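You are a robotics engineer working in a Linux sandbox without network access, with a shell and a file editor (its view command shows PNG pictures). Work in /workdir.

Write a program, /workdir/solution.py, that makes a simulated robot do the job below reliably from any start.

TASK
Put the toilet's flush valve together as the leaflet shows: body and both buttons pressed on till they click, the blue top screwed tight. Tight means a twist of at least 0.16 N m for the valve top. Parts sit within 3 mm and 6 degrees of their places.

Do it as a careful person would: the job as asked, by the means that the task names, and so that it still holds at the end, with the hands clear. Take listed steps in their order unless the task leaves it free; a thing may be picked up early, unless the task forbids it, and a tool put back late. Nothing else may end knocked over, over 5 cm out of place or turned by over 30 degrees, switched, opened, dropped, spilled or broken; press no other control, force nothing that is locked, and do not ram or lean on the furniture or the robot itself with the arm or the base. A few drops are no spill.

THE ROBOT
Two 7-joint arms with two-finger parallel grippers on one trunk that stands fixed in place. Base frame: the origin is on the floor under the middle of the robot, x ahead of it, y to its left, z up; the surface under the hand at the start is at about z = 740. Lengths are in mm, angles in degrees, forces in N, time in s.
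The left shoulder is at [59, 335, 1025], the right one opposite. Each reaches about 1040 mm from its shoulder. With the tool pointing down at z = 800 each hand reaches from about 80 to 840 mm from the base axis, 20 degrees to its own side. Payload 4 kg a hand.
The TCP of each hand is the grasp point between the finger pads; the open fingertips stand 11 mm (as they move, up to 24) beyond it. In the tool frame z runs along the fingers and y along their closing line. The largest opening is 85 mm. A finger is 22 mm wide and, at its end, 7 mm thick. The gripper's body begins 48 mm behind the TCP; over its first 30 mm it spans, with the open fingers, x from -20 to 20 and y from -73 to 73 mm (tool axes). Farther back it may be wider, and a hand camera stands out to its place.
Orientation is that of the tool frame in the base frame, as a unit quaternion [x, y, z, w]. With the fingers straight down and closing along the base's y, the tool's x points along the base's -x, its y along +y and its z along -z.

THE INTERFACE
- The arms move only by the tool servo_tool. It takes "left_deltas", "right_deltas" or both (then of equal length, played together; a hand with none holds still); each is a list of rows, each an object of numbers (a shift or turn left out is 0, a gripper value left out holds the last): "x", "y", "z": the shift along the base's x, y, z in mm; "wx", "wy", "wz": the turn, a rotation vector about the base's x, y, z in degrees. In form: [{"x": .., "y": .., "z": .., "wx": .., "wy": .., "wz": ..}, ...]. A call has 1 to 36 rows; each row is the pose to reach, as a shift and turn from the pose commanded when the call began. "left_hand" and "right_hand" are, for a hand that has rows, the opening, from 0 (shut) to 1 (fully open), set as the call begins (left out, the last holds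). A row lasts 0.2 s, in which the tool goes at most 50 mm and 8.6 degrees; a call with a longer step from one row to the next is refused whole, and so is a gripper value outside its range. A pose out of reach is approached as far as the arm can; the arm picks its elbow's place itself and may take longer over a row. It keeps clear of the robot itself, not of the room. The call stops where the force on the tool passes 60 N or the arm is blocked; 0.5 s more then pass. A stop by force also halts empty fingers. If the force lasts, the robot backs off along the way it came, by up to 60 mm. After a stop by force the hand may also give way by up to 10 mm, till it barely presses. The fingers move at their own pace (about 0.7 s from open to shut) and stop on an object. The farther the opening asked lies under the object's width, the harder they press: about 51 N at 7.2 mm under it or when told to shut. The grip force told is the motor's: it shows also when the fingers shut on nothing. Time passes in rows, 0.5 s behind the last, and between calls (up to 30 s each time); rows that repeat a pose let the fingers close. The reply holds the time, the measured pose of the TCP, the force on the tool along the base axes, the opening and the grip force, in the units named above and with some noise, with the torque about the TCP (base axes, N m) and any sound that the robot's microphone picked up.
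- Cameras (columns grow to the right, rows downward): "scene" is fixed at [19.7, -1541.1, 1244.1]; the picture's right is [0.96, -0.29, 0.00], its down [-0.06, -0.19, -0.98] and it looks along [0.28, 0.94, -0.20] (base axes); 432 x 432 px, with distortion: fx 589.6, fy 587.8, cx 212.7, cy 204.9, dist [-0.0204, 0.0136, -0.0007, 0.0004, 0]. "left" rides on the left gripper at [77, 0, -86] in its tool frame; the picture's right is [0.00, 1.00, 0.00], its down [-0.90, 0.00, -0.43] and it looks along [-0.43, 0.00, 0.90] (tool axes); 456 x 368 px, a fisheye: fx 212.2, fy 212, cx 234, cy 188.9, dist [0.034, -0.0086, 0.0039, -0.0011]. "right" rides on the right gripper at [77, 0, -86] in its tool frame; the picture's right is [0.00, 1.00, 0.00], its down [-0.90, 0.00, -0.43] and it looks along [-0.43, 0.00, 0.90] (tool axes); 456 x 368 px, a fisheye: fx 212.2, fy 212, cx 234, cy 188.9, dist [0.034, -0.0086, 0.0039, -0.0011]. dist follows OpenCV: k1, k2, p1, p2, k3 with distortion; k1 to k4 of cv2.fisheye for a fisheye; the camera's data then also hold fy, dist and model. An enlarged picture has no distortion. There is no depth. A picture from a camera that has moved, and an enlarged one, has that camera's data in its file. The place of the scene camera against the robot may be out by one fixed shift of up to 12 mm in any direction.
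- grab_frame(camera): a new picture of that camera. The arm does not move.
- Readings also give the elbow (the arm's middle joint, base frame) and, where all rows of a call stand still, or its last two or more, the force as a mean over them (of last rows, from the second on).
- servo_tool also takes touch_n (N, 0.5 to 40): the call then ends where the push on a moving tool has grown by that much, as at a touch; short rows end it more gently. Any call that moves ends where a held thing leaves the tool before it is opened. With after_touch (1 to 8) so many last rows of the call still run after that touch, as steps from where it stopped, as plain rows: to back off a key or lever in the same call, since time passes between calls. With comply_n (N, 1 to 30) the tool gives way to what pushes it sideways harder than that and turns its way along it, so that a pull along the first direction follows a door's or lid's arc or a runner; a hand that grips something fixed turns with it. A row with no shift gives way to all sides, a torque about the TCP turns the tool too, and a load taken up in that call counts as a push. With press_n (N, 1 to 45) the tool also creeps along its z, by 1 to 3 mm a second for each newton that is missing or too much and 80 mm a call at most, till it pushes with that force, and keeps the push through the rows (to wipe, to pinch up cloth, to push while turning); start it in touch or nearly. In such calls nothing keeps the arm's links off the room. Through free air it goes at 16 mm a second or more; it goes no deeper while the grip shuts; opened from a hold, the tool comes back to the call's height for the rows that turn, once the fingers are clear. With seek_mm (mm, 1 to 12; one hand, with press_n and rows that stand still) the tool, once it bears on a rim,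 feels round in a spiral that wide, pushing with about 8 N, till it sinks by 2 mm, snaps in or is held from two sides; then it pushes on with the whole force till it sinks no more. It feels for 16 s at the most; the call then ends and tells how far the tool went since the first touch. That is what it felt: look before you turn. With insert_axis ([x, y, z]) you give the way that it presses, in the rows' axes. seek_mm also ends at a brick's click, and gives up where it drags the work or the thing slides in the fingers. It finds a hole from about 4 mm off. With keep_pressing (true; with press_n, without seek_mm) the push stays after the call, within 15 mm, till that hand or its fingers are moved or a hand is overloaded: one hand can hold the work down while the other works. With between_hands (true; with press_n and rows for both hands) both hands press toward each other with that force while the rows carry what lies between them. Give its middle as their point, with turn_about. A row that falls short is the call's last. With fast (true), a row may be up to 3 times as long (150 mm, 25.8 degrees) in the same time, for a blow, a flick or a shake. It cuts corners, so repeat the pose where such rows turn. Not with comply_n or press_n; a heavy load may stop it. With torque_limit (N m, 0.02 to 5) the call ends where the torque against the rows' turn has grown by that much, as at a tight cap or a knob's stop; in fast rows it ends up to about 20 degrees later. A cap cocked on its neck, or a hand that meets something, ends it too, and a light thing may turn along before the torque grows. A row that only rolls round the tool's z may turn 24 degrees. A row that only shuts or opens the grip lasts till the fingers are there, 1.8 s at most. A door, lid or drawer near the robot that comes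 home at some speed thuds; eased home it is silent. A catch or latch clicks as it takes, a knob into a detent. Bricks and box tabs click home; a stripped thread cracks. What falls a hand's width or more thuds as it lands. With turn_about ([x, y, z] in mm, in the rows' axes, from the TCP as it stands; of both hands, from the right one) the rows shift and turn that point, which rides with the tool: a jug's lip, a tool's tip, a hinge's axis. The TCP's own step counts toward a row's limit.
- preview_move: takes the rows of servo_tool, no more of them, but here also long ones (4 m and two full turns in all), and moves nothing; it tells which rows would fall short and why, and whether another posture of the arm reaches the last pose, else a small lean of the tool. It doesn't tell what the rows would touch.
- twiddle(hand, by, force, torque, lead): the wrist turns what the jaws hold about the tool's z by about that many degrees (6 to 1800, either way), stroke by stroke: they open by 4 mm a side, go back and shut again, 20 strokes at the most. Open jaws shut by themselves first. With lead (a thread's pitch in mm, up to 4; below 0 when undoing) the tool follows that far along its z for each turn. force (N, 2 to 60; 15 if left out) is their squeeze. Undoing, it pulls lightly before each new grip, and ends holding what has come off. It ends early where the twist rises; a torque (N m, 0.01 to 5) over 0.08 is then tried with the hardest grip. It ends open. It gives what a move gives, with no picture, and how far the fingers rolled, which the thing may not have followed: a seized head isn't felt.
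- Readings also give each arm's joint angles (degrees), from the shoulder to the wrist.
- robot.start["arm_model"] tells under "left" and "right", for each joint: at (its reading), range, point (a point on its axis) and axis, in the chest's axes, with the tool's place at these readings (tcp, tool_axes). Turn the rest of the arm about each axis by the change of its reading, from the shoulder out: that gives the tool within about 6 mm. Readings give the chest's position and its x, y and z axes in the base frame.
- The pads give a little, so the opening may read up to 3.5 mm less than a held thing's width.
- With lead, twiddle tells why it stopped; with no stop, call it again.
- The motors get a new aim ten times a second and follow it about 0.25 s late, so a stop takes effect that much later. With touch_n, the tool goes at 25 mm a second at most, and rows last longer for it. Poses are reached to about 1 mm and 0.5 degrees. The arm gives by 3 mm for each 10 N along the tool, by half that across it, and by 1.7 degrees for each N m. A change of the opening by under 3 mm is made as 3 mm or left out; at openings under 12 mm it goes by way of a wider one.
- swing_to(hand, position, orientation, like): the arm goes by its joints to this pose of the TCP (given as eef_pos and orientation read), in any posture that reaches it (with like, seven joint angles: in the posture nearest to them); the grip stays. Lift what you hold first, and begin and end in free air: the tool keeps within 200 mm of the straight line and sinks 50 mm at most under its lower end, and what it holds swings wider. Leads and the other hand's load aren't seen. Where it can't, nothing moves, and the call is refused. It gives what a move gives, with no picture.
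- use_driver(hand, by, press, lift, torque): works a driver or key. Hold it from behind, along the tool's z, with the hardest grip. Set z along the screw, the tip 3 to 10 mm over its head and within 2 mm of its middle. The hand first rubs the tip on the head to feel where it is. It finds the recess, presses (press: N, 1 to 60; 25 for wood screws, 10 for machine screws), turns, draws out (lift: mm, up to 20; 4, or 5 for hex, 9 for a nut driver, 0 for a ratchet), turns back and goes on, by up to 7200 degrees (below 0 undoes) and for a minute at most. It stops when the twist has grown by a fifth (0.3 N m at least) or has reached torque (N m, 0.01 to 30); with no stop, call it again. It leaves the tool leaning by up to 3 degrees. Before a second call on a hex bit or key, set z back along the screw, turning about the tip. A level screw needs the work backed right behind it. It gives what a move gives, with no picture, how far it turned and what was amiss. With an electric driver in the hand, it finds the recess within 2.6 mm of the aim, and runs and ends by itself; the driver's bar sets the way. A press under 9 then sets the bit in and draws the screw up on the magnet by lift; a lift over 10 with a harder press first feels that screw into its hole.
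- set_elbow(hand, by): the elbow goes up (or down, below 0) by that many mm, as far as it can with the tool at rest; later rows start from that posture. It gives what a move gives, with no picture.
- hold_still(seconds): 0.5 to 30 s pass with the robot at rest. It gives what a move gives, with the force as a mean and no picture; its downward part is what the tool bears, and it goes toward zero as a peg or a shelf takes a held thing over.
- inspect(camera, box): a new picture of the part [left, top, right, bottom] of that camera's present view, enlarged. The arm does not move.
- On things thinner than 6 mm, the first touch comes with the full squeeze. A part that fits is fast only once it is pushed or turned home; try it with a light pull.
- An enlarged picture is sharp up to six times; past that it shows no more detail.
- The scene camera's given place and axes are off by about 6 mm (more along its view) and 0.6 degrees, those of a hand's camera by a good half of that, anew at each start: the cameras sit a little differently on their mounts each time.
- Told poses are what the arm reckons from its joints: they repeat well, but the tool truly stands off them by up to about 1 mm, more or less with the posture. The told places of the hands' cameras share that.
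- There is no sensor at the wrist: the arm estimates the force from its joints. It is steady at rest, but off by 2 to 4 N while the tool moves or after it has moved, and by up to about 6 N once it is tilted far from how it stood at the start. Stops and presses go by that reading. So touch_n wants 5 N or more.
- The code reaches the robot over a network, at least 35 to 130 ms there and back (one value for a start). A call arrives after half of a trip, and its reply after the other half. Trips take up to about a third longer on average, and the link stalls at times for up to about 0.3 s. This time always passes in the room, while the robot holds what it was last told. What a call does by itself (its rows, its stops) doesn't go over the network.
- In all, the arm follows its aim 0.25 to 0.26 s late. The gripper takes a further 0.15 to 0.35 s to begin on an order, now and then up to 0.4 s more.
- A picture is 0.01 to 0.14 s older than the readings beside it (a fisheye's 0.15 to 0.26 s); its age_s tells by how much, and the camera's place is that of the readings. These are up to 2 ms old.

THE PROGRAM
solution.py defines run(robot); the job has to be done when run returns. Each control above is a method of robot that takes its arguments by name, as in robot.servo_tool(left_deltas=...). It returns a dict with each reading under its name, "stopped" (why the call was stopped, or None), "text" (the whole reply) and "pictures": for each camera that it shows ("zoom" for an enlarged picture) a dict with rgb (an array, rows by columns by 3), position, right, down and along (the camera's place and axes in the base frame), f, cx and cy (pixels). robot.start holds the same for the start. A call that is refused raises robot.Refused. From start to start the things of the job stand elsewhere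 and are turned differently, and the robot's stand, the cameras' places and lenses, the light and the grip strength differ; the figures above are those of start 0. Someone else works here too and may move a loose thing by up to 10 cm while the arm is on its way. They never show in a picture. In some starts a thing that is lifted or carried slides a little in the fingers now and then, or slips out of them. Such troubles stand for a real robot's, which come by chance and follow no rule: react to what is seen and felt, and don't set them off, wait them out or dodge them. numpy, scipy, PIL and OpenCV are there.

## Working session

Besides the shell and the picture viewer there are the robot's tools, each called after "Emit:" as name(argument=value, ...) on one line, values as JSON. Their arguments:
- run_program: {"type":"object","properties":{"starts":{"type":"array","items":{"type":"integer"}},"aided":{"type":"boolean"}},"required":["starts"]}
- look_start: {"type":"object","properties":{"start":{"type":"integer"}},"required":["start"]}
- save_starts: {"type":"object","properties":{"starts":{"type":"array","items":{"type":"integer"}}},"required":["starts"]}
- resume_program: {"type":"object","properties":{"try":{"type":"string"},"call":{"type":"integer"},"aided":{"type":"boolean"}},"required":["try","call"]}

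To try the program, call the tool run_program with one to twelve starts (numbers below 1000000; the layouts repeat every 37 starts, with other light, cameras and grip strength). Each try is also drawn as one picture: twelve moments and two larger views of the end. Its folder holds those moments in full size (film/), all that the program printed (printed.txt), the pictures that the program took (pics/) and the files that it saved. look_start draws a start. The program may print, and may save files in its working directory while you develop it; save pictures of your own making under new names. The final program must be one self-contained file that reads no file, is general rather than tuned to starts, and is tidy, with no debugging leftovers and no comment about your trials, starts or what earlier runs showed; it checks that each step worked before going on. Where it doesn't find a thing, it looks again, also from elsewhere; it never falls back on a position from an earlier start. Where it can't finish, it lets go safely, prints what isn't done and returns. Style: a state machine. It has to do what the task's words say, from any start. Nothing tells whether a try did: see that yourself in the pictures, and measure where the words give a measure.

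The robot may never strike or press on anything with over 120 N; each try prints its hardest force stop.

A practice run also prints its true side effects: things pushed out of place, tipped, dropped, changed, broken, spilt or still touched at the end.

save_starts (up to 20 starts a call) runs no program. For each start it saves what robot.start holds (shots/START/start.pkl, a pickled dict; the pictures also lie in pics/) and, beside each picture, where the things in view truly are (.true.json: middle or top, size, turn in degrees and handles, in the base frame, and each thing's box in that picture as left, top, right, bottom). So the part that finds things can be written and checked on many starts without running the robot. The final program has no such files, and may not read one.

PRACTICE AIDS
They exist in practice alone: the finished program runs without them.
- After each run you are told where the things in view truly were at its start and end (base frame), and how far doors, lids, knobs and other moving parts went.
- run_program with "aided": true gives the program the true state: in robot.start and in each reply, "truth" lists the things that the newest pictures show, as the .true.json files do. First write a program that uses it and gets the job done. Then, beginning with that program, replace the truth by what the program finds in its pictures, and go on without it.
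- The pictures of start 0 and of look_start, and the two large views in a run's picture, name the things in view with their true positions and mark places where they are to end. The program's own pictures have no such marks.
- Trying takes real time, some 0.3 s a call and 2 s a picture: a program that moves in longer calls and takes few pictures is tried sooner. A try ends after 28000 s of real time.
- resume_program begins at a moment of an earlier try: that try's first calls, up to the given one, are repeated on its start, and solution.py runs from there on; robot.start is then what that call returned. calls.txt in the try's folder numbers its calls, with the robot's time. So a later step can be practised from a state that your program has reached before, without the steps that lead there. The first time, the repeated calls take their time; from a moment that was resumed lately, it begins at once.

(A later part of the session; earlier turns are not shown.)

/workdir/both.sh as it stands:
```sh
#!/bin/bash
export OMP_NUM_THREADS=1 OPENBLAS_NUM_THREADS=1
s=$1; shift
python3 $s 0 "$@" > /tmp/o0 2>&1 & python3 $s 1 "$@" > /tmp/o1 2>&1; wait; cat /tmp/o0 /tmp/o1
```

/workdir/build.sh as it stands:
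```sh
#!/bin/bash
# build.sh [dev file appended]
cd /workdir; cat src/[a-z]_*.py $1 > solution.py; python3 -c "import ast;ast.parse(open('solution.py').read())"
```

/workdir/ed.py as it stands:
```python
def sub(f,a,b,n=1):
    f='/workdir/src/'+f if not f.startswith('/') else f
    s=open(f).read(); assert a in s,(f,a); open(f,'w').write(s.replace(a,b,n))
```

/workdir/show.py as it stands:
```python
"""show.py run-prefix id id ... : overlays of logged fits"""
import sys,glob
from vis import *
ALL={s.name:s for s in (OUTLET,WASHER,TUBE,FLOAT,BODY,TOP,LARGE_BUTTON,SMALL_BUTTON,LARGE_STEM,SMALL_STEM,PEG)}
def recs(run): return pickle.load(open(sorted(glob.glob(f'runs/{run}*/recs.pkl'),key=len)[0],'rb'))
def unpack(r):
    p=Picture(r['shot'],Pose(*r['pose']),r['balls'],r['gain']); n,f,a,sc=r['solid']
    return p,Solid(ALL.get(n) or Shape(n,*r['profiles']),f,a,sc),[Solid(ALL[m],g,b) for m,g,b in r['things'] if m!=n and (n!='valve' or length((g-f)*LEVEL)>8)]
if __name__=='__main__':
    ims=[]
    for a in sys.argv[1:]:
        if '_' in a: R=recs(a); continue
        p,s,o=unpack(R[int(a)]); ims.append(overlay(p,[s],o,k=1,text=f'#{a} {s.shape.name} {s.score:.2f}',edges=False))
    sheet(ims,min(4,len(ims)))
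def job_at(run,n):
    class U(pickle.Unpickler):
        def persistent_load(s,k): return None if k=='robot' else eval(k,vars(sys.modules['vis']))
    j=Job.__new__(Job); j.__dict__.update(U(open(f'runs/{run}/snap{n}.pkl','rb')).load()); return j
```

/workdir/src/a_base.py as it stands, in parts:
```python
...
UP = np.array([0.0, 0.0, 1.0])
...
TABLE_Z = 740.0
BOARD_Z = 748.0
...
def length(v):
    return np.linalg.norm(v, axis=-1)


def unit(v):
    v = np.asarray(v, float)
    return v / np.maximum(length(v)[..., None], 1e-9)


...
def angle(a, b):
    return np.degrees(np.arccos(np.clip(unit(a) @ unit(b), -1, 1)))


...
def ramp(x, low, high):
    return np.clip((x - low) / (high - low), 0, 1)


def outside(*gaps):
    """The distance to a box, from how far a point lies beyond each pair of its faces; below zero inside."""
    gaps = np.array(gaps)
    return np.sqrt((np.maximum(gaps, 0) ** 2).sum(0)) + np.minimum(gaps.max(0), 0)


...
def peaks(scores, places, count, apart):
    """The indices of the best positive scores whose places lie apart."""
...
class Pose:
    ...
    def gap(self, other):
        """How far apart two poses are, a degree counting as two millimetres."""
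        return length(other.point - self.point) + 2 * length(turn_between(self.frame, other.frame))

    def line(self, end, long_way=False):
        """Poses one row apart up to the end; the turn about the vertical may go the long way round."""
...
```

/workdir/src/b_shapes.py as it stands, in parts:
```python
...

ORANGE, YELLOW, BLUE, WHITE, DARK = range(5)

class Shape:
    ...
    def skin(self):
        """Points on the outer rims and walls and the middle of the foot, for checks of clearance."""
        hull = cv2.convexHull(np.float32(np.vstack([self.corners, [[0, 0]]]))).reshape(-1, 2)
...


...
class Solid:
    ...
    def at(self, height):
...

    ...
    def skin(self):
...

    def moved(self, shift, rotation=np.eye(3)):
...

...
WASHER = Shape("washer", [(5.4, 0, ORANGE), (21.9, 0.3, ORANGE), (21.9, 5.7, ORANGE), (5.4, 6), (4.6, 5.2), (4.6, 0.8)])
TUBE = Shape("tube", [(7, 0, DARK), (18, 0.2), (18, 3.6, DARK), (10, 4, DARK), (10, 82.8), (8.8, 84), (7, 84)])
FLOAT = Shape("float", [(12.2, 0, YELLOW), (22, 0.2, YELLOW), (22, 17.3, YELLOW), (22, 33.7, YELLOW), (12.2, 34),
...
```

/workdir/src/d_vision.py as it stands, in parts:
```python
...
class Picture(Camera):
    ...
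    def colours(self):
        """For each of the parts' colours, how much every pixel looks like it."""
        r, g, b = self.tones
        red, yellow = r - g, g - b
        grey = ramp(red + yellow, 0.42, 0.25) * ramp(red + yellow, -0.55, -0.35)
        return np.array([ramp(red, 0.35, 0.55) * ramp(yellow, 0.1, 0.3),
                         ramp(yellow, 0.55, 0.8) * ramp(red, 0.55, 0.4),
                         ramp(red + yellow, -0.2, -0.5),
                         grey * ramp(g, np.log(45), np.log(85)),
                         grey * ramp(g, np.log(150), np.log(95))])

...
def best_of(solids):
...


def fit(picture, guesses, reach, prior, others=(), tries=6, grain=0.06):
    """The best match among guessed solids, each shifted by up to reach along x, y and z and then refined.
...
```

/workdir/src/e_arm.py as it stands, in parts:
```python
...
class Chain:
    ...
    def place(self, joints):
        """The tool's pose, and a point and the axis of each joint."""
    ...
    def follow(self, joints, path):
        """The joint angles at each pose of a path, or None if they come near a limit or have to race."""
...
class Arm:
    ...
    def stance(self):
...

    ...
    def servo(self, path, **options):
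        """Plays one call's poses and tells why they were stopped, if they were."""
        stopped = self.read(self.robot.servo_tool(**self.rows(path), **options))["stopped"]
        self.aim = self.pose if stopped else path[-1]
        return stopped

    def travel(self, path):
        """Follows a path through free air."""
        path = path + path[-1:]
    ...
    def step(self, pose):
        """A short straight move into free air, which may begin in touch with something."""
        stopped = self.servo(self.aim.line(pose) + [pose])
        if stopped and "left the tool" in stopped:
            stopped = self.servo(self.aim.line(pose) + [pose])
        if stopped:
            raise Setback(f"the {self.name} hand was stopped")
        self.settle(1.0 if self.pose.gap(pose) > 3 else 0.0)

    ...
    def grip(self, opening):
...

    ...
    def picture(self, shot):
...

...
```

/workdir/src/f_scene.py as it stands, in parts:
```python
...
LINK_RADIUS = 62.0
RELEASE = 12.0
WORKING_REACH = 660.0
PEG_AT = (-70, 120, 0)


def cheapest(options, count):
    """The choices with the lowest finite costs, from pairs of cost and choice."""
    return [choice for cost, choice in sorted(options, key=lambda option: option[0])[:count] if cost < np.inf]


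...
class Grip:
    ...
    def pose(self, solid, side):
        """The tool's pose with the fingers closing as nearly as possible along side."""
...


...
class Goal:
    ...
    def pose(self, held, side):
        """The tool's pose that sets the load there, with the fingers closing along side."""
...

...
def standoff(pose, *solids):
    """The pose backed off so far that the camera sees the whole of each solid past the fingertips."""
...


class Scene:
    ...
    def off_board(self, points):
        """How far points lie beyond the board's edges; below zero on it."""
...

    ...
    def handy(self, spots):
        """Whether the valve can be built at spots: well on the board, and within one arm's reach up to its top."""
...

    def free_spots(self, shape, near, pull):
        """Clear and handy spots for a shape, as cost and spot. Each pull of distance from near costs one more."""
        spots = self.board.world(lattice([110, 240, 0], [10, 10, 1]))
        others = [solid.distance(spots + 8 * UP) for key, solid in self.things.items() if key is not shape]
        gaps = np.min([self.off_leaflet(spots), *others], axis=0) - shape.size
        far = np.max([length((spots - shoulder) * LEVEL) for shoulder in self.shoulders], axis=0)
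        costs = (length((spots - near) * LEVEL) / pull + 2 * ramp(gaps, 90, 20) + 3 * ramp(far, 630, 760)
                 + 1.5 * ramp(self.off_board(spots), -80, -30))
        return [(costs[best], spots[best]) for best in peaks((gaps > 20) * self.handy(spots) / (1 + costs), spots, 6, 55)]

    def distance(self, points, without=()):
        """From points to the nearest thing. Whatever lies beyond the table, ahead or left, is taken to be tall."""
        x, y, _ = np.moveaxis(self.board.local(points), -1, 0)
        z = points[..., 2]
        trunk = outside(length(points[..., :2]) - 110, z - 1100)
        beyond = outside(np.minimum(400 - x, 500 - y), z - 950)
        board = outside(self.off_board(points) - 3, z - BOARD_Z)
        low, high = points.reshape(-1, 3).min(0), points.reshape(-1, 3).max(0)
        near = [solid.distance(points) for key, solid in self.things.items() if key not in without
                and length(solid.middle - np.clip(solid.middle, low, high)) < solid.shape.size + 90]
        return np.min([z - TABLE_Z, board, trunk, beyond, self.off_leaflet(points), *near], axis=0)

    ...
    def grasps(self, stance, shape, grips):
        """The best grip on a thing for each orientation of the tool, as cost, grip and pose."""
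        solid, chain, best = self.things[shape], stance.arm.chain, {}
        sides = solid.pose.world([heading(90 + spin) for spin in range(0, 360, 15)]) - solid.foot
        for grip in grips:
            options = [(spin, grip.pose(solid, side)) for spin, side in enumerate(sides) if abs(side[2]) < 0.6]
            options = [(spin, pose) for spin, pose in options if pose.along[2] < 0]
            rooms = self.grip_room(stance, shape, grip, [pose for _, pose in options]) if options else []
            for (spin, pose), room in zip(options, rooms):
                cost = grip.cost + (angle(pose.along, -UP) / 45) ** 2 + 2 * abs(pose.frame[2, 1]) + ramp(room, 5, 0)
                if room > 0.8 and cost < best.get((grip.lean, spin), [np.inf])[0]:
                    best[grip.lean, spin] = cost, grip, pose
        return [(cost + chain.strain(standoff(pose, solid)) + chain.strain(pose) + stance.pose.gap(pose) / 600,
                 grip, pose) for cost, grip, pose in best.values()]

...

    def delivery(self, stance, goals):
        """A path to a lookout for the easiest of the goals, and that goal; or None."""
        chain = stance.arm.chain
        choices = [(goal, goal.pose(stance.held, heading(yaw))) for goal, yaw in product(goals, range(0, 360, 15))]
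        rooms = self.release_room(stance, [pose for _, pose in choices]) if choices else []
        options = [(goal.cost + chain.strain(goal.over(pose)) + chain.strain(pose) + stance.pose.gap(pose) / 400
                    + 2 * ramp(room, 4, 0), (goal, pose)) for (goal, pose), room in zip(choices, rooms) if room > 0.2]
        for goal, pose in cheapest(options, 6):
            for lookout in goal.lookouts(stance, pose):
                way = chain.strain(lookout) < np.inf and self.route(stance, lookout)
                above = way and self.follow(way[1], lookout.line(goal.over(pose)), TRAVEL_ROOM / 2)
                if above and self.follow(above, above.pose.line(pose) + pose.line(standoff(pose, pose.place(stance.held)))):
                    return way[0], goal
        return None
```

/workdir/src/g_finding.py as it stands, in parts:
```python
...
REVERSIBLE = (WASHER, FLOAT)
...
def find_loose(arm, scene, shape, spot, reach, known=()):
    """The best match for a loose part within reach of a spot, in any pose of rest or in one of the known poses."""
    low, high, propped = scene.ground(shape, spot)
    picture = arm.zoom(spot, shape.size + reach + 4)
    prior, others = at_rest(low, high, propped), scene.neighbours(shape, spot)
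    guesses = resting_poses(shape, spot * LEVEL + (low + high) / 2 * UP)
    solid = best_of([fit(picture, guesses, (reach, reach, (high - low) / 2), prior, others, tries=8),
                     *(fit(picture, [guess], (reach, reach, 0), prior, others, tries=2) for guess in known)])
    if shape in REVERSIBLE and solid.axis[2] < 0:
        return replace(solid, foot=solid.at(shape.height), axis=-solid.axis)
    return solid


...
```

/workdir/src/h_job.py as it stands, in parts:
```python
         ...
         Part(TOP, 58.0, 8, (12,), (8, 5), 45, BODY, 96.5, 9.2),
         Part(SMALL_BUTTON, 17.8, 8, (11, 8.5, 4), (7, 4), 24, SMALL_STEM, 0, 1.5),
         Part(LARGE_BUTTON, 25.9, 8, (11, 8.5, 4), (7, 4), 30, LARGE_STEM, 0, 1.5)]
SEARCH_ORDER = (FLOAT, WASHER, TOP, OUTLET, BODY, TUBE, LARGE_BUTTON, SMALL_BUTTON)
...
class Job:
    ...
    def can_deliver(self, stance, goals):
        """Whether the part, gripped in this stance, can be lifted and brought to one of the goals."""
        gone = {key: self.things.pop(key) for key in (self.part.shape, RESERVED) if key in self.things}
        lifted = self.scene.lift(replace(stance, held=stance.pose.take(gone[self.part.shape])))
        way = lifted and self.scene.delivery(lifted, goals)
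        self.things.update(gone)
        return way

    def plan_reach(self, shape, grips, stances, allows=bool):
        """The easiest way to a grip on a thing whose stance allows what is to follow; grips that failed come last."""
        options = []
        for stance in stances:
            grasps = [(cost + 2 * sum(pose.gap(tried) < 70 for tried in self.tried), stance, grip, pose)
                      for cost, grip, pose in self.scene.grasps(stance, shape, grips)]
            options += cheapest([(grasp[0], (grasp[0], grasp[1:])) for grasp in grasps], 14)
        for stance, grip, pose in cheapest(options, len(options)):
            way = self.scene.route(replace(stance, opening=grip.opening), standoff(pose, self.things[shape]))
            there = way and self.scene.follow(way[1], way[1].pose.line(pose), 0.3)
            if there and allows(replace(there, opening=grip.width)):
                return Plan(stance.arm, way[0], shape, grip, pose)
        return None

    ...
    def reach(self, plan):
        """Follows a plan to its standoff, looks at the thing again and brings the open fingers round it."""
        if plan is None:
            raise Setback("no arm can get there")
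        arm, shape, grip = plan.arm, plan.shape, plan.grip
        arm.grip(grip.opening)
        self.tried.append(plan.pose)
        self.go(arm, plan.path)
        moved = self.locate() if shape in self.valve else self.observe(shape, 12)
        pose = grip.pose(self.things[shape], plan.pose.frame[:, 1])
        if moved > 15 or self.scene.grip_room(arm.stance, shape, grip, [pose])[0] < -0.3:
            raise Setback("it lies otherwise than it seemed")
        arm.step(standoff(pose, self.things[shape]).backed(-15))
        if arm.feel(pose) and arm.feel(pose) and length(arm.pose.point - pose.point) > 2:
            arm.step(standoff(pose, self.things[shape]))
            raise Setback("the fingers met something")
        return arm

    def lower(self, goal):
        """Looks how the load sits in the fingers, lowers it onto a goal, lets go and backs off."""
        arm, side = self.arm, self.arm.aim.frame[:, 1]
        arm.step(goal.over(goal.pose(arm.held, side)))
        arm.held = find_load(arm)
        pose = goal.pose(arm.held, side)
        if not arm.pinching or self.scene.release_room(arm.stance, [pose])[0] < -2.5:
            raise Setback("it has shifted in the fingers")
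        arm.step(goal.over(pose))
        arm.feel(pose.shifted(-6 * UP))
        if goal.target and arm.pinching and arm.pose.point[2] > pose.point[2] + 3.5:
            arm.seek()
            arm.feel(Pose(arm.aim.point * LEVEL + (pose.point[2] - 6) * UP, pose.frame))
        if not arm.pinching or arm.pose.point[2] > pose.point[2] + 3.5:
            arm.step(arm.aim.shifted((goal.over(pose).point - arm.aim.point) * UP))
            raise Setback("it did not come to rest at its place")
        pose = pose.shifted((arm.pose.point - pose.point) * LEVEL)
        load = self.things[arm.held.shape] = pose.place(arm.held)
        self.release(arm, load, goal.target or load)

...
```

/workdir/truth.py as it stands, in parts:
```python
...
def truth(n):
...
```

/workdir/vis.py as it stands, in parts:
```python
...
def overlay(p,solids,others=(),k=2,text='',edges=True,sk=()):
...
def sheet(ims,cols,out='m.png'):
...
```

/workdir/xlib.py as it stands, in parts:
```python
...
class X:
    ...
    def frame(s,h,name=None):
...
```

```bash
cd /workdir && python3 - <<'E'
from ed import sub
sub('g_finding.py','''    if shape in REVERSIBLE and solid.axis[2] < 0:
        return replace(solid, foot=solid.at(shape.height), axis=-solid.axis)
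    return solid
''','''    solid = best_of([solid, fit(picture, [solid], (4, 4, 4), prior, others, tries=3, grain=0.02)])
    if shape in REVERSIBLE and solid.axis[2] < 0:
        solid = replace(solid, foot=solid.at(shape.height), axis=-solid.axis)
    sight, bottom = unit(solid.middle - picture.eye), solid.skin[:, 2].min()
    grounds = [solid.moved((np.clip(bottom, z - 0.8, z + 0.8) - bottom) / min(sight[2], -0.5) * sight)
               for z in ((low, high) if solid.tilt < 3 else (np.clip(bottom, low, high),))]
    return min(grounds, key=lambda stood: length(stood.foot - solid.foot)
               + 20 * ((scene.off_board(stood.foot) < 0) != (stood.foot[2] > (TABLE_Z + BOARD_Z) / 2)))
''')
sub('g_finding.py','''    """The best match for a loose part within reach of a spot, in any pose of rest or in one of the known poses."""
''','''    """The best match for a loose part within reach of a spot, in any pose of rest or in one of the known poses.

    A picture tells the distance poorly, so the match is moved along the line of sight onto the ground that fits it.
    """
''')
sub('b_shapes.py',"ORANGE, YELLOW, BLUE, WHITE, DARK = range(5)","ORANGE, YELLOW, BLUE, WHITE, GREY, DARK = range(6)")
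sub('b_shapes.py',"(18, 3.6, DARK), (10, 4, DARK), (10, 82.8), (8.8, 84), (7, 84)])","(18, 3.6, GREY), (10, 4, GREY), (10, 82.8), (8.8, 84), (7, 84, DARK)])")
sub('d_vision.py',"                         grey * ramp(g, np.log(150), np.log(95))])","                         grey * ramp(g, np.log(240), np.log(150)),\n                         grey * ramp(g, np.log(150), np.log(95))])")
sub('e_arm.py','''        self.aim = self.pose if stopped else path[-1]
        return stopped
''','''        self.aim = self.pose if stopped else path[-1]
        if stopped and "left the tool" in stopped and self.held is None:
            return self.servo(path[np.argmin([self.pose.gap(pose) for pose in path]):], **options)
        return stopped
''')
sub('e_arm.py','''        stopped = self.servo(self.aim.line(pose) + [pose])
        if stopped and "left the tool" in stopped:
            stopped = self.servo(self.aim.line(pose) + [pose])
        if stopped:
            raise''','''        if self.servo(self.aim.line(pose) + [pose]):
            raise''')
sub('f_scene.py',"board = outside(self.off_board(points) - 3, z - BOARD_Z)","board = outside(self.off_board(points) - 2, z - BOARD_Z)")
sub('f_scene.py','''                cost = grip.cost + (angle(pose.along, -UP) / 45) ** 2 + 2 * abs(pose.frame[2, 1]) + ramp(room, 5, 0)
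                if room > 0.8 and cost''','''                cost = grip.cost + (angle(pose.along, -UP) / 45) ** 2 + 2 * abs(pose.frame[2, 1]) + cramp(room)
                if room > GRAZE and cost''')
sub('f_scene.py','''def cheapest(''','''def cramp(room):
    """The cost of a tight clearance."""
    return ramp(room, 5, 0) + 6 * ramp(room, 0.8, GRAZE)


def cheapest(''')
sub('f_scene.py',"RELEASE = 12.0\n","RELEASE = 12.0\nGRAZE = -1.2\n")
sub('f_scene.py',"def delivery(self, stance, goals):\n        \"\"\"A path to a lookout for the easiest of the goals, and that goal; or None.\"\"\"",
"def delivery(self, stance, goals, least_room=GRAZE):\n        \"\"\"A path to a lookout for the easiest of the goals, and that goal; or None.\"\"\"")
sub('f_scene.py',"+ 2 * ramp(room, 4, 0), (goal, pose)) for (goal, pose), room in zip(choices, rooms) if room > 0.2]","+ cramp(room), (goal, pose)) for (goal, pose), room in zip(choices, rooms) if room > least_room]")
sub('f_scene.py',"""                if above and self.follow(above, above.pose.line(pose) + pose.line(standoff(pose, pose.place(stance.held)))):
""","""                away = standoff(pose, pose.place(stance.held))
                if above and self.follow(above, above.pose.line(pose) + pose.line(away)):
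""")
sub('f_scene.py',"""        return [(costs[best], spots[best]) for best in peaks((gaps > 20) * self.handy(spots) / (1 + costs), spots, 6, 55)]
""","""        merits = (gaps > 20) * self.handy(spots) / (1 + costs)
        return [(costs[best], spots[best]) for best in peaks(merits, spots, 6, 55)]
""")
sub('h_job.py',"self.scene.delivery(lifted, goals)","self.scene.delivery(lifted, goals, 0.2)")
sub('h_job.py',"way[1].pose.line(pose), 0.3)","way[1].pose.line(pose), GRAZE)")
sub('h_job.py',"[pose])[0] < -0.3:","[pose])[0] < GRAZE - 1:")
sub('h_job.py',"[pose])[0] < -2.5:","[pose])[0] < 2 * GRAZE:")
sub('h_job.py',"(11, 8.5, 4), (7, 4), 24","(11, 8.5, 14, 4, 17), (7, 4), 24")
sub('h_job.py',"(11, 8.5, 4), (7, 4), 30","(11, 8.5, 14, 4, 17), (7, 4), 30")
E
sed -n 1,200p fake.py
```

```text
"""Planner test: the job with true layouts, emulated joints and no vision.  fake.py k n [drop]"""
import vis,sys
from vis import *
from truth import start,truth
SH={s.name:s for s in (OUTLET,WASHER,TUBE,FLOAT,BODY,TOP,LARGE_BUTTON,SMALL_BUTTON)}
def tsolid(name,t,sc):
    sh=SH[name]; c=np.array(t['centre'],float); yaw=t['yaw']-(90 if 'button' in name else 0)
    if t['tilt']>40: a=turn(heading(yaw+90),t['tilt'])@UP
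    else:
        out=sc.board.local(c)/[145,280,1e9]; d=sc.board.frame[:,int(abs(out[1])>abs(out[0]))]*np.sign(out[np.argmax(abs(out))])
        a=turn(np.cross(UP,d),t['tilt'])@UP
    if name=='tube' and t['tilt']==48: a=turn(sc.leaflet.frame[:,1],48)@UP
    return Solid(sh,c-a*(14.5 if sh is TOP else sh.height/2),a,.8)
class FArm(Arm):
    rowsn=0
    def servo(s,path,**o):
        c=s.chain.follow(s.joints,path)
        if c is None: LOG.append('!JOINTS'); c=[s.joints]
        s.joints=c[-1]; s.pose=s.aim=path[-1]; FArm.rowsn+=len(path)*(1 if not o else 1)+3
    def travel(s,path): s.servo(path)
    def feel(s,pose,force=6.5):
        a=s.aim; n=length(pose.point-a.point)
        hit=s.held is not None or J.state in('press',) and s.pose.gap(pose)<14
        s.servo(a.line(pose.shifted(8*UP) if s.held is not None else pose)); FArm.rowsn+=n/3; return hit
    def push(s,*a): s.snaps+=1; return True
    def grip(s,o):
        s.asked=o; s.opening=o+.3; FArm.rowsn+=7
        if J.state in('pick','hold') and o<J.part.width-1 and (J.state=='pick' or o<50): s.opening=J.part.width
    def pause(s): pass
    def screw(s,*a): s.servo([s.aim.backed(-5.2)]); return True
    def swing(s,st): LOG.append('swing'); s.joints=st.joints; s.pose=s.aim=st.pose
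    def zoom(s,*a): return None
    def calibrate(s): pass
def floose(arm,scene,shape,spot,reach,known=()):
    k=known[0]
    if J.state=='set_down':
        if k.tilt<50: return Solid(shape,k.foot*LEVEL+748*UP,UP,.8)
        return Solid(shape,k.foot,unit(k.axis*LEVEL),.8).set_on(k.middle*LEVEL+748*UP)
    return replace(k,score=.8)
vis.find_loose=floose
vis.find_upright=lambda p,e,*a,**k: replace(e,score=.8)
vis.find_stems=lambda p,top,o:(Solid(LARGE_STEM,top.at(19)+12*heading(40),UP,.8),Solid(SMALL_STEM,top.at(19)-16*heading(40),UP,.8))
vis.find_load=lambda arm: arm.held
RealArm=Arm; vis.Arm=FArm
class FJob(Job):
    def survey(s):
        T=truth(N); b=T['board']; board=Pose(np.array([*b['centre'][:2],748.]),turn(UP,b['yaw']+90))
        P=[a.picture(a.lens) for a in s.arms]
        _,leaf=find_plate(P,drawing_borders(),Pose(board.world([220,-130,-8]),board.frame),[90,160,21],np.array([8,8,3.]))
        s.scene=sc=Scene([a.chain.shoulder for a in s.arms],board,leaf)
        for k in SH: sc.things[SH[k]]=tsolid(k,T[k],sc)
        if DROP:
            rng=np.random.default_rng(N+100*DROP)
            for sh in (WASHER,TUBE,FLOAT,BODY,TOP,LARGE_BUTTON,SMALL_BUTTON):
                del sc.things[sh]
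                for _ in range(200):
                    spot=board.world([rng.uniform(-130,130),rng.uniform(-260,260),0]); tilt=rng.choice([0,90,90,180] if sh not in REVERSIBLE else [0,90] if sh is FLOAT else [0])
                    x=Solid(sh,spot,turn(heading(rng.uniform(0,360)),tilt+(5 if sh is TUBE and tilt==90 else 0))@UP,.8).set_on(spot)
                    if sh is TOP and tilt==180: x=Solid(sh,spot,turn(heading(rng.uniform(0,360)),160)@UP,.8).set_on(spot)
                    if min(o.distance(x.skin).min() for o in sc.things.values())>8: break
                sc.things[sh]=x
        for a in s.arms: s.view(board.world([0,165*a.side,0]),340,[a])
        return State.CHOOSE
    def search(s): s.things[s.part.shape]=s.lost; return State.CHOOSE
    def forget(s,shape): s.lost=Job.forget(s,shape); return s.lost
    def run(s):
        state=State.SURVEY
        while state is not State.FINISH:
            s.state=state.name.lower(); t0=time.time()
            try:
                nxt=getattr(s,s.state)()
                if state is State.PICK: LOG.append(f'{s.part.shape.name[:3]}:{s.arm.name[0]}{s.plan.grip.lean}'+(f'/{s.plan.grip.depth}' if s.plan.grip.depth!=s.part.depths[0] else ''))
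                if state is State.SET_DOWN: LOG.append('relay')
                if state is State.HOLD: LOG.append('hold:'+s.arm.name[0])
                if time.time()-t0>8: LOG.append(f'({s.state} {time.time()-t0:.0f}s)')
                state=nxt
            except Setback as e:
                LOG.append(f'[{s.part.shape.name[:3]} {s.state}: {e}]'); s.setbacks[s.part]+=4; s.troubled=state
                state=State.RECOVER if s.setbacks[s.part]<8 else State.FINISH
        s.state='finish'; vis.print=lambda t: LOG.append('' if 'assembled' in t else t); s.finish()
if __name__=='__main__':
  DROP=int(sys.argv[3]) if len(sys.argv)>3 else 0
  for N in (eval(sys.argv[2]) if len(sys.argv)>2 else list(range(20)))[int(sys.argv[1])::2]:
    class R: start=start(N); Refused=KeyError
    LOG=[]; FArm.rowsn=0; t0=time.time(); J=FJob(R); J.run()
    print(N,*LOG,f'{FArm.rowsn*.2:.0f}s cpu{time.time()-t0:.0f}',flush=True)
```

```bash
cd /workdir && sed -i 's/pose.shifted(8\*UP) if s.held/pose.shifted(6*UP) if s.held/; s/^vis.find_upright=.*/vis.find_upright=lambda p,e,*a,**k: replace(e,score=.8).moved(-9.2*UP*(J.tight and e.shape is TOP))/' fake.py && time ./both.sh fake.py | sort -n | cut -c1-200; ./build.sh dev_log.py
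```

```text
0 was:r0 tub:r0 flo:l0 bod:l60 top:l0 hold:l sma:r0 lar:r0  230s cpu8
1 swing was:r0 tub:r0 flo:r0 bod:l-60 top:r0 hold:l sma:r0 lar:r0  238s cpu10
2 was:r0 tub:r0 flo:r0 bod:r60 top:r0 hold:r sma:r0 lar:r0  238s cpu12
3 swing was:r0 tub:l0 flo:l0 bod:l-60 top:l0 hold:l sma:r0 lar:r0  234s cpu8
4 was:r0 tub:l0 flo:l0 bod:l75 top:l0 swing hold:r sma:r-75/4 lar:l-20  265s cpu18
5 was:r0 tub:r0 flo:r0 bod:r75 top:l0 hold:r sma:r0 lar:r0  245s cpu9
6 swing was:l0 tub:l0 flo:l0 bod:r-60 swing top:l0 hold:l sma:r0 lar:l0  244s cpu19
7 swing swing was:l0 tub:l0 flo:l0 bod:r-60 swing top:r0 hold:r sma:l-75/4 lar:l0 swing  245s cpu14
8 was:r0 tub:r0 flo:r0 bod:r75 top:r0 hold:r swing sma:l0 lar:l0  236s cpu16
9 swing was:r0 tub:r0 flo:l0 bod:l60 top:r0 hold:r sma:r0 lar:r0  238s cpu8
10 was:l0 tub:l0 flo:l0 bod:l-60 top:r0 hold:r swing sma:l0 lar:l-20/4  239s cpu14
11 swing was:r0 tub:l0 flo:l0 bod:r-45 top:r0 hold:r sma:l-20/4 lar:l0  236s cpu8
12 swing was:r0 tub:r60 flo:r0 bod:r75 swing top:l0 hold:l sma:r0 lar:r0  247s cpu20
13 swing was:r0 tub:r0 flo:r0 bod:r-60 top:r0 hold:r swing sma:r0 lar:r0  236s cpu11
14 swing was:r0 tub:r0 flo:r0 bod:r-75 top:r0 hold:r swing sma:l0 lar:l0  234s cpu10
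15 swing was:r0 tub:r0 flo:r0 bod:r-60 top:l0 hold:l sma:r0 lar:r0  232s cpu11
16 was:r0 tub:l20 flo:l0 bod:l-60 top:r45 hold:r swing sma:l20/4 lar:l20/4  244s cpu10
17 swing was:r0 tub:l0 flo:l0 bod:r75 top:r0 hold:r swing sma:l0 lar:l0  239s cpu8
18 swing out:r20 relay was:l0 tub:l45 flo:l20 bod:l60 top:r0 hold:r swing sma:l0 lar:r0  265s cpu9
19 was:r0 tub:r0 flo:l0 bod:l-75 top:l0 hold:l sma:r0 lar:r0  240s cpu11
real	2m16.136s
user	3m46.633s
sys	0m6.353s
```

Emit:
run_program(starts=[6,7,10,12,13,16,18,19], aided=true)

```text
start 6: the program ran to its end; ended at 284 s after 228 calls; force stops 0; side effects: none; picture: runs/021_start6/film.png
truly, at the start (base frame, mm): valve outlet middle [516.0, 133.0, 784.0], turned 47.0 degrees; outlet washer middle [456.0, 227.0, 759.0], turned -93.0 degrees; lift tube middle [646.0, 20.0, 790.0], turned 129.0 degrees; ring float middle [490.0, 320.0, 765.0], turned -93.0 degrees; valve body middle [512.0, -5.0, 777.0], turned -64.0 degrees; valve top middle [393.0, 100.0, 762.0], turned 53.0 degrees; large flush button middle [400.0, -104.0, 756.0], turned 37.0 degrees; small flush button middle [385.0, -6.0, 756.0], turned 140.0 degrees; flush valve board middle [520.0, 104.0, 752.0], turned -93.0 degrees; flush valve leaflet middle [830.0, -21.0, 873.0], turned -93.0 degrees
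truly, at the end (base frame, mm): valve outlet middle [516.0, 133.0, 784.0], turned 48.0 degrees; outlet washer middle [516.0, 133.0, 781.0], turned -86.0 degrees; lift tube middle [646.0, 20.0, 790.0], turned 129.0 degrees; ring float middle [490.0, 320.0, 765.0], turned -93.0 degrees; valve body middle [503.0, -9.0, 777.0], turned -154.0 degrees; valve top middle [393.0, 100.0, 762.0], turned 53.0 degrees; large flush button middle [400.0, -104.0, 756.0], turned 37.0 degrees; small flush button middle [385.0, -6.0, 756.0], turned 140.0 degrees
truly, parts that move: brown carton back bottom flap turns from 90 (shut) to 0 (open) degrees: 0 at the start, 0 to 0 on the way, 0 at the end
tube, picking up: it is not where it was
tube, picking up: it is not where it was
tube, picking up: it is not where it was
tube, picking up: it is not where it was
tube, picking up: it is not where it was
tube, picking up: it is not where it was
tube, picking up: it is not where it was
tube, picking up: it is not where it was
tube, picking up: it is not where it was
tube, picking up: it is not where it was
tube, picking up: it is not where it was
tube, picking up: it is not where it was
Not done: tube, float, body, top, small button, large button.

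start 7: the program ran to its end; ended at 561 s after 325 calls; force stops 0; side effects: none; picture: runs/021_start7/film.png
truly, at the start (base frame, mm): valve outlet middle [592.0, 73.0, 784.0], turned -147.0 degrees; outlet washer middle [485.0, 165.0, 759.0], turned -90.0 degrees; lift tube middle [422.0, -14.0, 790.0], turned -88.0 degrees; ring float middle [515.0, 260.0, 765.0], turned -90.0 degrees; valve body middle [658.0, -127.0, 777.0], turned -152.0 degrees; valve top middle [536.0, -210.0, 762.0], turned -158.0 degrees; large flush button middle [553.0, 182.0, 757.0], turned 71.0 degrees; small flush button middle [395.0, -188.0, 749.0], turned -90.0 degrees; flush valve board middle [555.0, 45.0, 752.0], turned -90.0 degrees; flush valve leaflet middle [878.0, -90.0, 873.0], turned -90.0 degrees
truly, at the end (base frame, mm): valve outlet middle [591.0, 72.0, 784.0], turned -148.0 degrees; outlet washer middle [591.0, 73.0, 781.0], turned -99.0 degrees; lift tube middle [592.0, 72.0, 826.0], turned -98.0 degrees; ring float middle [592.0, 72.0, 805.0], turned -92.0 degrees; valve body middle [591.0, 72.0, 818.0], turned -58.0 degrees; valve top middle [591.0, 72.0, 875.0], turned -165.0 degrees; large flush button middle [603.0, 75.0, 888.0], turned 109.0 degrees; small flush button middle [576.0, 68.0, 888.0], turned 88.0 degrees
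truly, parts that move: brown carton back wall turns from 90 (shut) to 0 (open) degrees: 178 at the start, 178 to 178 on the way, 178 at the end; brown carton right top flap turns from 90 (shut) to 0 (open) degrees: -0 at the start, -0 to -0 on the way, -0 at the end; brown carton back top flap turns from 90 (shut) to 0 (open) degrees: 0 at the start, 0 to 0 on the way, 0 at the end
body, checking: it does not seem to be on its seat
small button, inserting: it has shifted in the fingers
small button, inserting: it has shifted in the fingers
The valve is assembled.

start 10: the program ran to its end; ended at 616 s after 439 calls; force stops 0; side effects: none; picture: runs/021_start10/film.png
truly, at the start (base frame, mm): valve outlet middle [530.0, 105.0, 784.0], turned -92.0 degrees; outlet washer middle [440.0, 229.0, 759.0], turned -92.0 degrees; lift tube middle [408.0, 137.0, 790.0], turned -61.0 degrees; ring float middle [474.0, 323.0, 765.0], turned -92.0 degrees; valve body middle [417.0, -40.0, 777.0], turned -164.0 degrees; valve top middle [470.0, -187.0, 760.0], turned 52.0 degrees; large flush button middle [461.0, 106.0, 756.0], turned -5.0 degrees; small flush button middle [525.0, 24.0, 756.0], turned -91.0 degrees; flush valve board middle [505.0, 106.0, 752.0], turned -92.0 degrees
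truly, at the end (base frame, mm): valve outlet middle [535.0, 100.0, 784.0], turned -91.0 degrees; outlet washer middle [536.0, 100.0, 781.0], turned -95.0 degrees; lift tube middle [535.0, 100.0, 826.0], turned -56.0 degrees; ring float middle [535.0, 100.0, 805.0], turned -97.0 degrees; valve body middle [535.0, 100.0, 818.0], turned 55.0 degrees; valve top middle [535.0, 100.0, 875.0], turned 58.0 degrees; large flush button middle [529.0, 90.0, 888.0], turned -5.0 degrees; small flush button middle [544.0, 113.0, 888.0], turned -92.0 degrees
truly, parts that move: curtain ring drawer slides from 0 (shut) to 370 (open) mm: -0 at the start, -0 to -0 on the way, -0 at the end; fold-out airer turns from 0 (shut) to 90 (open) degrees: 0 at the start, 0 to 0 on the way, 0 at the end; brown carton back bottom flap turns from 90 (shut) to 0 (open) degrees: 0 at the start, 0 to 0 on the way, 0 at the end; brown carton front bottom flap turns from 90 (shut) to 0 (open) degrees: 0 at the start, 0 to 0 on the way, 0 at the end
body, pressing: it did not click
body, pressing: it did not click
small button, picking up: it is not where it was
small button, picking up: it is not where it was
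small button, picking up: it is not where it was
small button, picking up: it is not where it was
small button, picking up: it is not where it was
small button, picking up: it is not where it was
small button, picking up: it is not where it was
small button, choosing a grip: no arm can take it
The valve is assembled.

start 12: the program ran to its end; ended at 204 s after 151 calls; force stops 0; side effects: none; picture: runs/021_start12/film.png
truly, at the start (base frame, mm): valve outlet middle [427.0, 51.0, 784.0], turned -26.0 degrees; outlet washer middle [320.0, 145.0, 759.0], turned -87.0 degrees; lift tube middle [584.0, -41.0, 781.0], turned 165.0 degrees; ring float middle [346.0, 241.0, 765.0], turned -87.0 degrees; valve body middle [478.0, -220.0, 777.0], turned -2.0 degrees; valve top middle [285.0, -222.0, 762.0], turned 128.0 degrees; large flush button middle [339.0, 4.0, 756.0], turned 111.0 degrees; small flush button middle [384.0, 161.0, 757.0], turned 133.0 degrees; flush valve leaflet middle [685.0, -89.0, 873.0], turned -91.0 degrees; flush valve board middle [396.0, 28.0, 752.0], turned -87.0 degrees
truly, at the end (base frame, mm): valve outlet middle [427.0, 51.0, 784.0], turned -26.0 degrees; outlet washer middle [427.0, 50.0, 781.0], turned -99.0 degrees; lift tube middle [584.0, -41.0, 781.0], turned 164.0 degrees; ring float middle [346.0, 241.0, 765.0], turned -87.0 degrees; valve body middle [478.0, -230.0, 777.0], turned -91.0 degrees; valve top middle [285.0, -222.0, 762.0], turned 128.0 degrees; large flush button middle [339.0, 4.0, 756.0], turned 111.0 degrees; small flush button middle [384.0, 161.0, 757.0], turned 133.0 degrees
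tube, choosing a grip: no arm can take it
tube, picking up: it lies otherwise than it seemed
tube, choosing a grip: no arm can take it
tube, picking up: it lies otherwise than it seemed
tube, picking up: it lies otherwise than it seemed
tube, picking up: it lies otherwise than it seemed
tube, picking up: the fingers did not close on it
tube, picking up: it is not where it was
tube, picking up: it is not where it was
tube, picking up: it is not where it was
tube, searching: no arm can look there
Not done: tube, float, body, top, small button, large button.

start 13: the program ran to its end; ended at 458 s after 267 calls; force stops 0; side effects: none; picture: runs/021_start13/film.png
truly, at the start (base frame, mm): valve outlet middle [509.0, -71.0, 784.0], turned -113.0 degrees; outlet washer middle [444.0, 63.0, 759.0], turned -91.0 degrees; lift tube middle [374.0, -106.0, 790.0], turned -113.0 degrees; ring float middle [476.0, 157.0, 765.0], turned -91.0 degrees; valve body middle [540.0, -222.0, 777.0], turned 143.0 degrees; valve top middle [641.0, 1.0, 762.0], turned 102.0 degrees; large flush button middle [357.0, -13.0, 753.0], turned -84.0 degrees; small flush button middle [618.0, -253.0, 756.0], turned -106.0 degrees; flush valve board middle [511.0, -59.0, 752.0], turned -91.0 degrees
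truly, at the end (base frame, mm): valve outlet middle [511.0, -71.0, 784.0], turned -116.0 degrees; outlet washer middle [511.0, -71.0, 781.0], turned -95.0 degrees; lift tube middle [511.0, -71.0, 826.0], turned -121.0 degrees; ring float middle [512.0, -71.0, 805.0], turned -116.0 degrees; valve body middle [511.0, -71.0, 818.0], turned -82.0 degrees; valve top middle [511.0, -71.0, 875.0], turned 95.0 degrees; large flush button middle [512.0, -83.0, 888.0], turned -140.0 degrees; small flush button middle [509.0, -55.0, 888.0], turned -106.0 degrees
truly, parts that move: brown carton right top flap turns from 90 (shut) to 0 (open) degrees: -0 at the start, -0 to -0 on the way, -0 at the end; brown carton back wall turns from 90 (shut) to 0 (open) degrees: 178 at the start, 178 to 178 on the way, 178 at the end; brown carton back top flap turns from 90 (shut) to 0 (open) degrees: 0 at the start, 0 to 0 on the way, 0 at the end
The valve is assembled.

start 16: the program ran to its end; ended at 371 s after 291 calls; force stops 0; side effects: none; picture: runs/021_start16/film.png
truly, at the start (base frame, mm): valve outlet middle [642.0, 45.0, 784.0], turned 37.0 degrees; outlet washer middle [536.0, 53.0, 759.0], turned -43.0 degrees; lift tube middle [621.0, -63.0, 790.0], turned -122.0 degrees; ring float middle [487.0, 140.0, 765.0], turned -43.0 degrees; valve body middle [725.0, 144.0, 777.0], turned 94.0 degrees; valve top middle [891.0, -190.0, 759.0], turned 76.0 degrees; large flush button middle [644.0, -126.0, 756.0], turned -75.0 degrees; small flush button middle [805.0, 44.0, 756.0], turned 51.0 degrees; flush valve board middle [671.0, 22.0, 752.0], turned -43.0 degrees
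truly, at the end (base frame, mm): valve outlet middle [649.0, 44.0, 784.0], turned 40.0 degrees; outlet washer middle [649.0, 44.0, 781.0], turned -41.0 degrees; lift tube middle [650.0, 44.0, 826.0], turned -120.0 degrees; ring float middle [651.0, 44.0, 805.0], turned -45.0 degrees; valve body middle [649.0, 44.0, 819.0], turned -143.0 degrees; valve top middle [891.0, -190.0, 759.0], turned 76.0 degrees; large flush button middle [645.0, -126.0, 756.0], turned -75.0 degrees; small flush button middle [805.0, 44.0, 756.0], turned 51.0 degrees
body, pressing: it did not click
body, pressing: it did not click
body, pressing: it did not click
body, picking up: it lies otherwise than it seemed
body, choosing a grip: no arm can take it
body, picking up: it is not where it was
body, picking up: it is not where it was
body, choosing a grip: no arm can take it
body, choosing a grip: no arm can take it
body, choosing a grip: no arm can take it
body, choosing a grip: no arm can take it
body, choosing a grip: no arm can take it
Not done: body, top, small button, large button.

start 18: the program ran to its end; ended at 602 s after 389 calls; force stops 0; side effects: none; picture: runs/021_start18/film.png
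truly, at the start (base frame, mm): valve outlet middle [674.0, 7.0, 784.0], turned 99.0 degrees; outlet washer middle [692.0, 179.0, 759.0], turned -135.0 degrees; lift tube middle [806.0, -7.0, 790.0], turned 71.0 degrees; ring float middle [781.0, 225.0, 765.0], turned -135.0 degrees; valve body middle [508.0, 60.0, 777.0], turned -109.0 degrees; valve top middle [528.0, -133.0, 762.0], turned -71.0 degrees; large flush button middle [596.0, -191.0, 756.0], turned -80.0 degrees; small flush button middle [607.0, 105.0, 756.0], turned -173.0 degrees; flush valve board middle [657.0, 44.0, 752.0], turned -135.0 degrees; flush valve leaflet middle [788.0, -314.0, 873.0], turned -146.0 degrees
truly, at the end (base frame, mm): valve outlet middle [638.0, -23.0, 784.0], turned 92.0 degrees; outlet washer middle [638.0, -23.0, 781.0], turned -136.0 degrees; lift tube middle [638.0, -23.0, 826.0], turned 67.0 degrees; ring float middle [639.0, -22.0, 805.0], turned -135.0 degrees; valve body middle [638.0, -23.0, 818.0], turned 102.0 degrees; valve top middle [638.0, -23.0, 875.0], turned -73.0 degrees; large flush button middle [635.0, -12.0, 888.0], turned -78.0 degrees; small flush button middle [643.0, -38.0, 888.0], turned -168.0 degrees; flush valve leaflet middle [788.0, -314.0, 873.0], turned -146.0 degrees
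body, checking: it does not seem to be on its seat
large button, picking up: it is not where it was
large button, picking up: it lies otherwise than it seemed
large button, picking up: it is not where it was
large button, picking up: it is not where it was
large button, picking up: it is not where it was
large button, choosing a grip: no arm can take it
The valve is assembled.

start 19: the program ran to its end; ended at 678 s after 402 calls; force stops 0; side effects: none; picture: runs/021_start19/film.png
truly, at the start (base frame, mm): valve outlet middle [419.0, 9.0, 784.0], turned 128.0 degrees; outlet washer middle [373.0, 150.0, 759.0], turned -86.0 degrees; lift tube middle [576.0, 70.0, 790.0], turned 13.0 degrees; ring float middle [397.0, 247.0, 765.0], turned -86.0 degrees; valve body middle [543.0, 168.0, 777.0], turned 175.0 degrees; valve top middle [303.0, -40.0, 761.0], turned 90.0 degrees; large flush button middle [308.0, 81.0, 756.0], turned -150.0 degrees; small flush button middle [435.0, -184.0, 756.0], turned -46.0 degrees; flush valve board middle [451.0, 35.0, 752.0], turned -86.0 degrees
truly, at the end (base frame, mm): valve outlet middle [416.0, 11.0, 784.0], turned 128.0 degrees; outlet washer middle [416.0, 10.0, 781.0], turned -91.0 degrees; lift tube middle [416.0, 11.0, 826.0], turned 18.0 degrees; ring float middle [415.0, 10.0, 805.0], turned -85.0 degrees; valve body middle [416.0, 11.0, 818.0], turned 25.0 degrees; valve top middle [416.0, 11.0, 875.0], turned 88.0 degrees; large flush button middle [308.0, 81.0, 756.0], turned -150.0 degrees; small flush button middle [435.0, -184.0, 756.0], turned -46.0 degrees
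truly, parts that move: brown carton right top flap turns from 90 (shut) to 0 (open) degrees: -0 at the start, -0 to -0 on the way, -0 at the end; brown carton back top flap turns from 90 (shut) to 0 (open) degrees: 0 at the start, 0 to 0 on the way, 0 at the end
tube, inserting: the right arm was stopped on its way
small button, choosing a grip: no arm can take it
small button, picking up: the fingers did not close on it
small button, picking up: it is not where it was
small button, picking up: it is not where it was
small button, choosing a grip: no arm can take it
small button, picking up: it is not where it was
small button, picking up: it is not where it was
small button, picking up: it is not where it was
small button, picking up: it is not where it was
small button, picking up: it lies otherwise than it seemed
small button, picking up: it lies otherwise than it seemed
small button, picking up: it is not where it was
Not done: small button, large button.
```

```bash
cd /workdir; grep -h "loose tube" runs/021_start6/log.txt | head -12 | cut -c1-100; echo; grep -h "loose tube\|PICK tube" runs/021_start12/log.txt | head -16 | cut -c1-100; echo; for s in 10 19; do grep -h "loose small" runs/021_start$s/log.txt | head -9 | cut -c1-100; echo; done;  grep -h "loose large" runs/021_start18/log.txt | head -7 | cut -c1-100
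```

```text
  #6 loose tube 0.71 [407.0,447.0,761.0] err [-238.5,426.8,-28.8] tilt 95.7/0
  #24 loose tube 0.14 [390.0,447.0,779.0] err [-255.8,426.7,-11.1] tilt 55.9/0
  #25 loose tube 0.35 [308.0,324.0,784.0] err [-337.8,303.6,-6.5] tilt 46.7/0
  #26 loose tube 0.31 [319.0,288.0,765.0] err [-327.0,268.4,-25.1] tilt 92.5/0
  #27 loose tube 0.14 [317.0,320.0,755.0] err [-329.3,299.6,-34.9] tilt 95.5/0
  #28 loose tube 0.24 [286.0,-29.0,783.0] err [-360.3,-49.1,-7.2] tilt 0.1/0
  #29 loose tube 0.39 [300.0,280.0,764.0] err [-345.7,260.4,-25.6] tilt 98.1/0
  #30 loose tube 0.16 [289.0,286.0,756.0] err [-357.1,266.0,-34.4] tilt 92.4/0
  #31 loose tube 0.33 [361.0,75.0,783.0] err [-285.0,54.5,-6.9] tilt 55.2/0
  #32 loose tube 0.26 [436.0,8.0,791.0] err [-209.5,-11.8,0.8] tilt 43.6/0
  #33 loose tube 0.14 [457.0,30.0,793.0] err [-188.9,10.4,3.4] tilt 31.3/0
  #34 loose tube 0.33 [318.0,100.0,784.0] err [-328.2,79.8,-5.7] tilt 60.5/0

  #3 loose tube 0.26 [183.0,12.0,754.0] err [-400.8,53.1,-27.0] tilt 94.7/48
  #4 loose tube 0.35 [230.0,261.0,784.0] err [-354.5,301.8,3.3] tilt 60.2/48
  #5 loose tube 0.29 [230.0,95.0,783.0] err [-354.0,135.6,2.1] tilt 64.4/48
  #6 loose tube 0.29 [220.0,369.0,764.0] err [-363.7,410.2,-17.4] tilt 94.7/48
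  #15 loose tube 0.51 [593.0,-90.0,757.0] err [8.5,-48.7,-23.5] tilt 92.6/48
  #22 loose tube 0.58 [608.0,-11.0,783.0] err [23.6,30.5,2.4] tilt 2.7/48
PICK tube t=76 cpu=35 right lean 45 h 66 d 5
  #23 loose tube 0.40 [617.0,-4.0,786.0] err [33.1,37.5,4.9] tilt 23.5/48
  #24 loose tube 0.51 [571.0,-37.0,785.0] err [-13.0,4.0,3.7] tilt 24.7/48
PICK tube t=101 cpu=44 right lean 45 h 66 d 14
  #25 loose tube 0.34 [579.0,-39.0,786.0] err [-5.2,1.7,4.5] tilt 31.3/48
PICK tube t=109 cpu=49 right lean 45 h 66 d 9
  #26 loose tube 0.35 [589.0,-41.0,785.0] err [4.9,0.4,3.6] tilt 26.4/48
PICK tube t=120 cpu=51 right lean 0 h 66 d 14
  #27 loose tube 0.47 [586.0,-44.0,763.0] err [2.4,-3.1,-18.1] tilt 99.8/48
PICK tube t=127 cpu=52 right lean -75 h 66 d 14

  #9 loose small button 0.33 [778.0,312.0,749.0] err [253.3,287.9,-6.9] tilt 86.5/0
  #10 loose small button 0.51 [779.0,538.0,748.0] err [253.5,513.9,-7.7] tilt 91.1/0
  #58 loose small button 0.26 [785.0,550.0,750.0] err [260.1,526.0,-6.1] tilt 91.0/0
  #59 loose small button 0.27 [779.0,439.0,749.0] err [253.7,414.6,-7.3] tilt 90.3/0
  #60 loose small button 0.34 [778.0,531.0,750.0] err [252.8,507.0,-5.9] tilt 98.3/0
  #61 loose small button 0.32 [781.0,292.0,750.0] err [255.8,268.5,-5.9] tilt 96.7/0
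  #62 loose small button 0.27 [778.0,531.0,750.0] err [252.9,506.6,-5.8] tilt 86.7/0
  #63 loose small button 0.30 [776.0,540.0,748.0] err [251.4,516.3,-7.8] tilt 89.9/0
  #64 loose small button 0.29 [778.0,534.0,750.0] err [252.5,510.2,-5.8] tilt 87.0/0

  #11 loose small button 0.29 [264.0,145.0,749.0] err [-171.3,328.7,-6.6] tilt 89.9/0
  #12 loose small button 0.60 [562.0,330.0,757.0] err [127.3,514.3,0.8] tilt 179.6/0
  #53 loose small button 0.35 [566.0,313.0,759.0] err [131.2,497.0,2.5] tilt 78.6/0
  #54 loose small button 0.24 [689.0,124.0,750.0] err [253.6,307.7,-6.0] tilt 82.5/0
  #55 loose small button 0.36 [568.0,312.0,759.0] err [133.4,496.4,3.0] tilt 79.1/0
  #56 loose small button 0.30 [568.0,311.0,757.0] err [132.6,495.0,0.9] tilt 90.4/0
  #57 loose small button 0.26 [690.0,127.0,749.0] err [254.5,310.8,-6.7] tilt 88.0/0
  #58 loose small button 0.25 [337.0,314.0,758.0] err [-97.6,498.2,1.8] tilt 89.8/0
  #59 loose small button 0.29 [567.0,315.0,757.0] err [132.4,498.8,1.2] tilt 88.9/0

  #4 loose large button 0.16 [607.0,106.0,762.0] err [11.1,297.4,5.7] tilt 89.4/0
  #5 loose large button 0.61 [825.0,308.0,760.0] err [229.0,498.7,4.4] tilt 89.0/0
  #67 loose large button 0.15 [815.0,295.0,753.0] err [219.5,485.8,-3.0] tilt 88.5/0
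  #68 loose large button 0.15 [694.0,185.0,762.0] err [98.1,376.3,5.8] tilt 89.8/0
  #69 loose large button 0.23 [732.0,334.0,763.0] err [136.2,525.2,6.5] tilt 96.5/0
  #70 loose large button 0.20 [782.0,436.0,754.0] err [185.7,627.0,-2.5] tilt 92.5/0
  #71 loose large button 0.15 [689.0,181.0,761.0] err [93.2,371.6,5.5] tilt 91.5/0
```

```bash
cd /workdir && cat > grid.py <<'E'
"""grid.py size cols run ids... : small overlays"""
from show import *
n,c=int(sys.argv[1]),int(sys.argv[2]); ims=[]
for a in sys.argv[3:]:
    if '_' in a: R=recs(a); tag=a.split('start')[-1]; continue
    p,s,o=unpack(R[int(a)]); ims.append(cv2.resize(overlay(p,[s],o,k=1,text=f'{tag}#{a} {s.shape.name} {s.score:.2f}',edges=False),(n,n),interpolation=cv2.INTER_AREA))
sheet(ims,c)
E
python3 grid.py 330 5 021_start6 6 25 29 021_start12 15 22 24 25 021_start10 10 021_start19 12 021_start18 5
```

```text
(no output)
```

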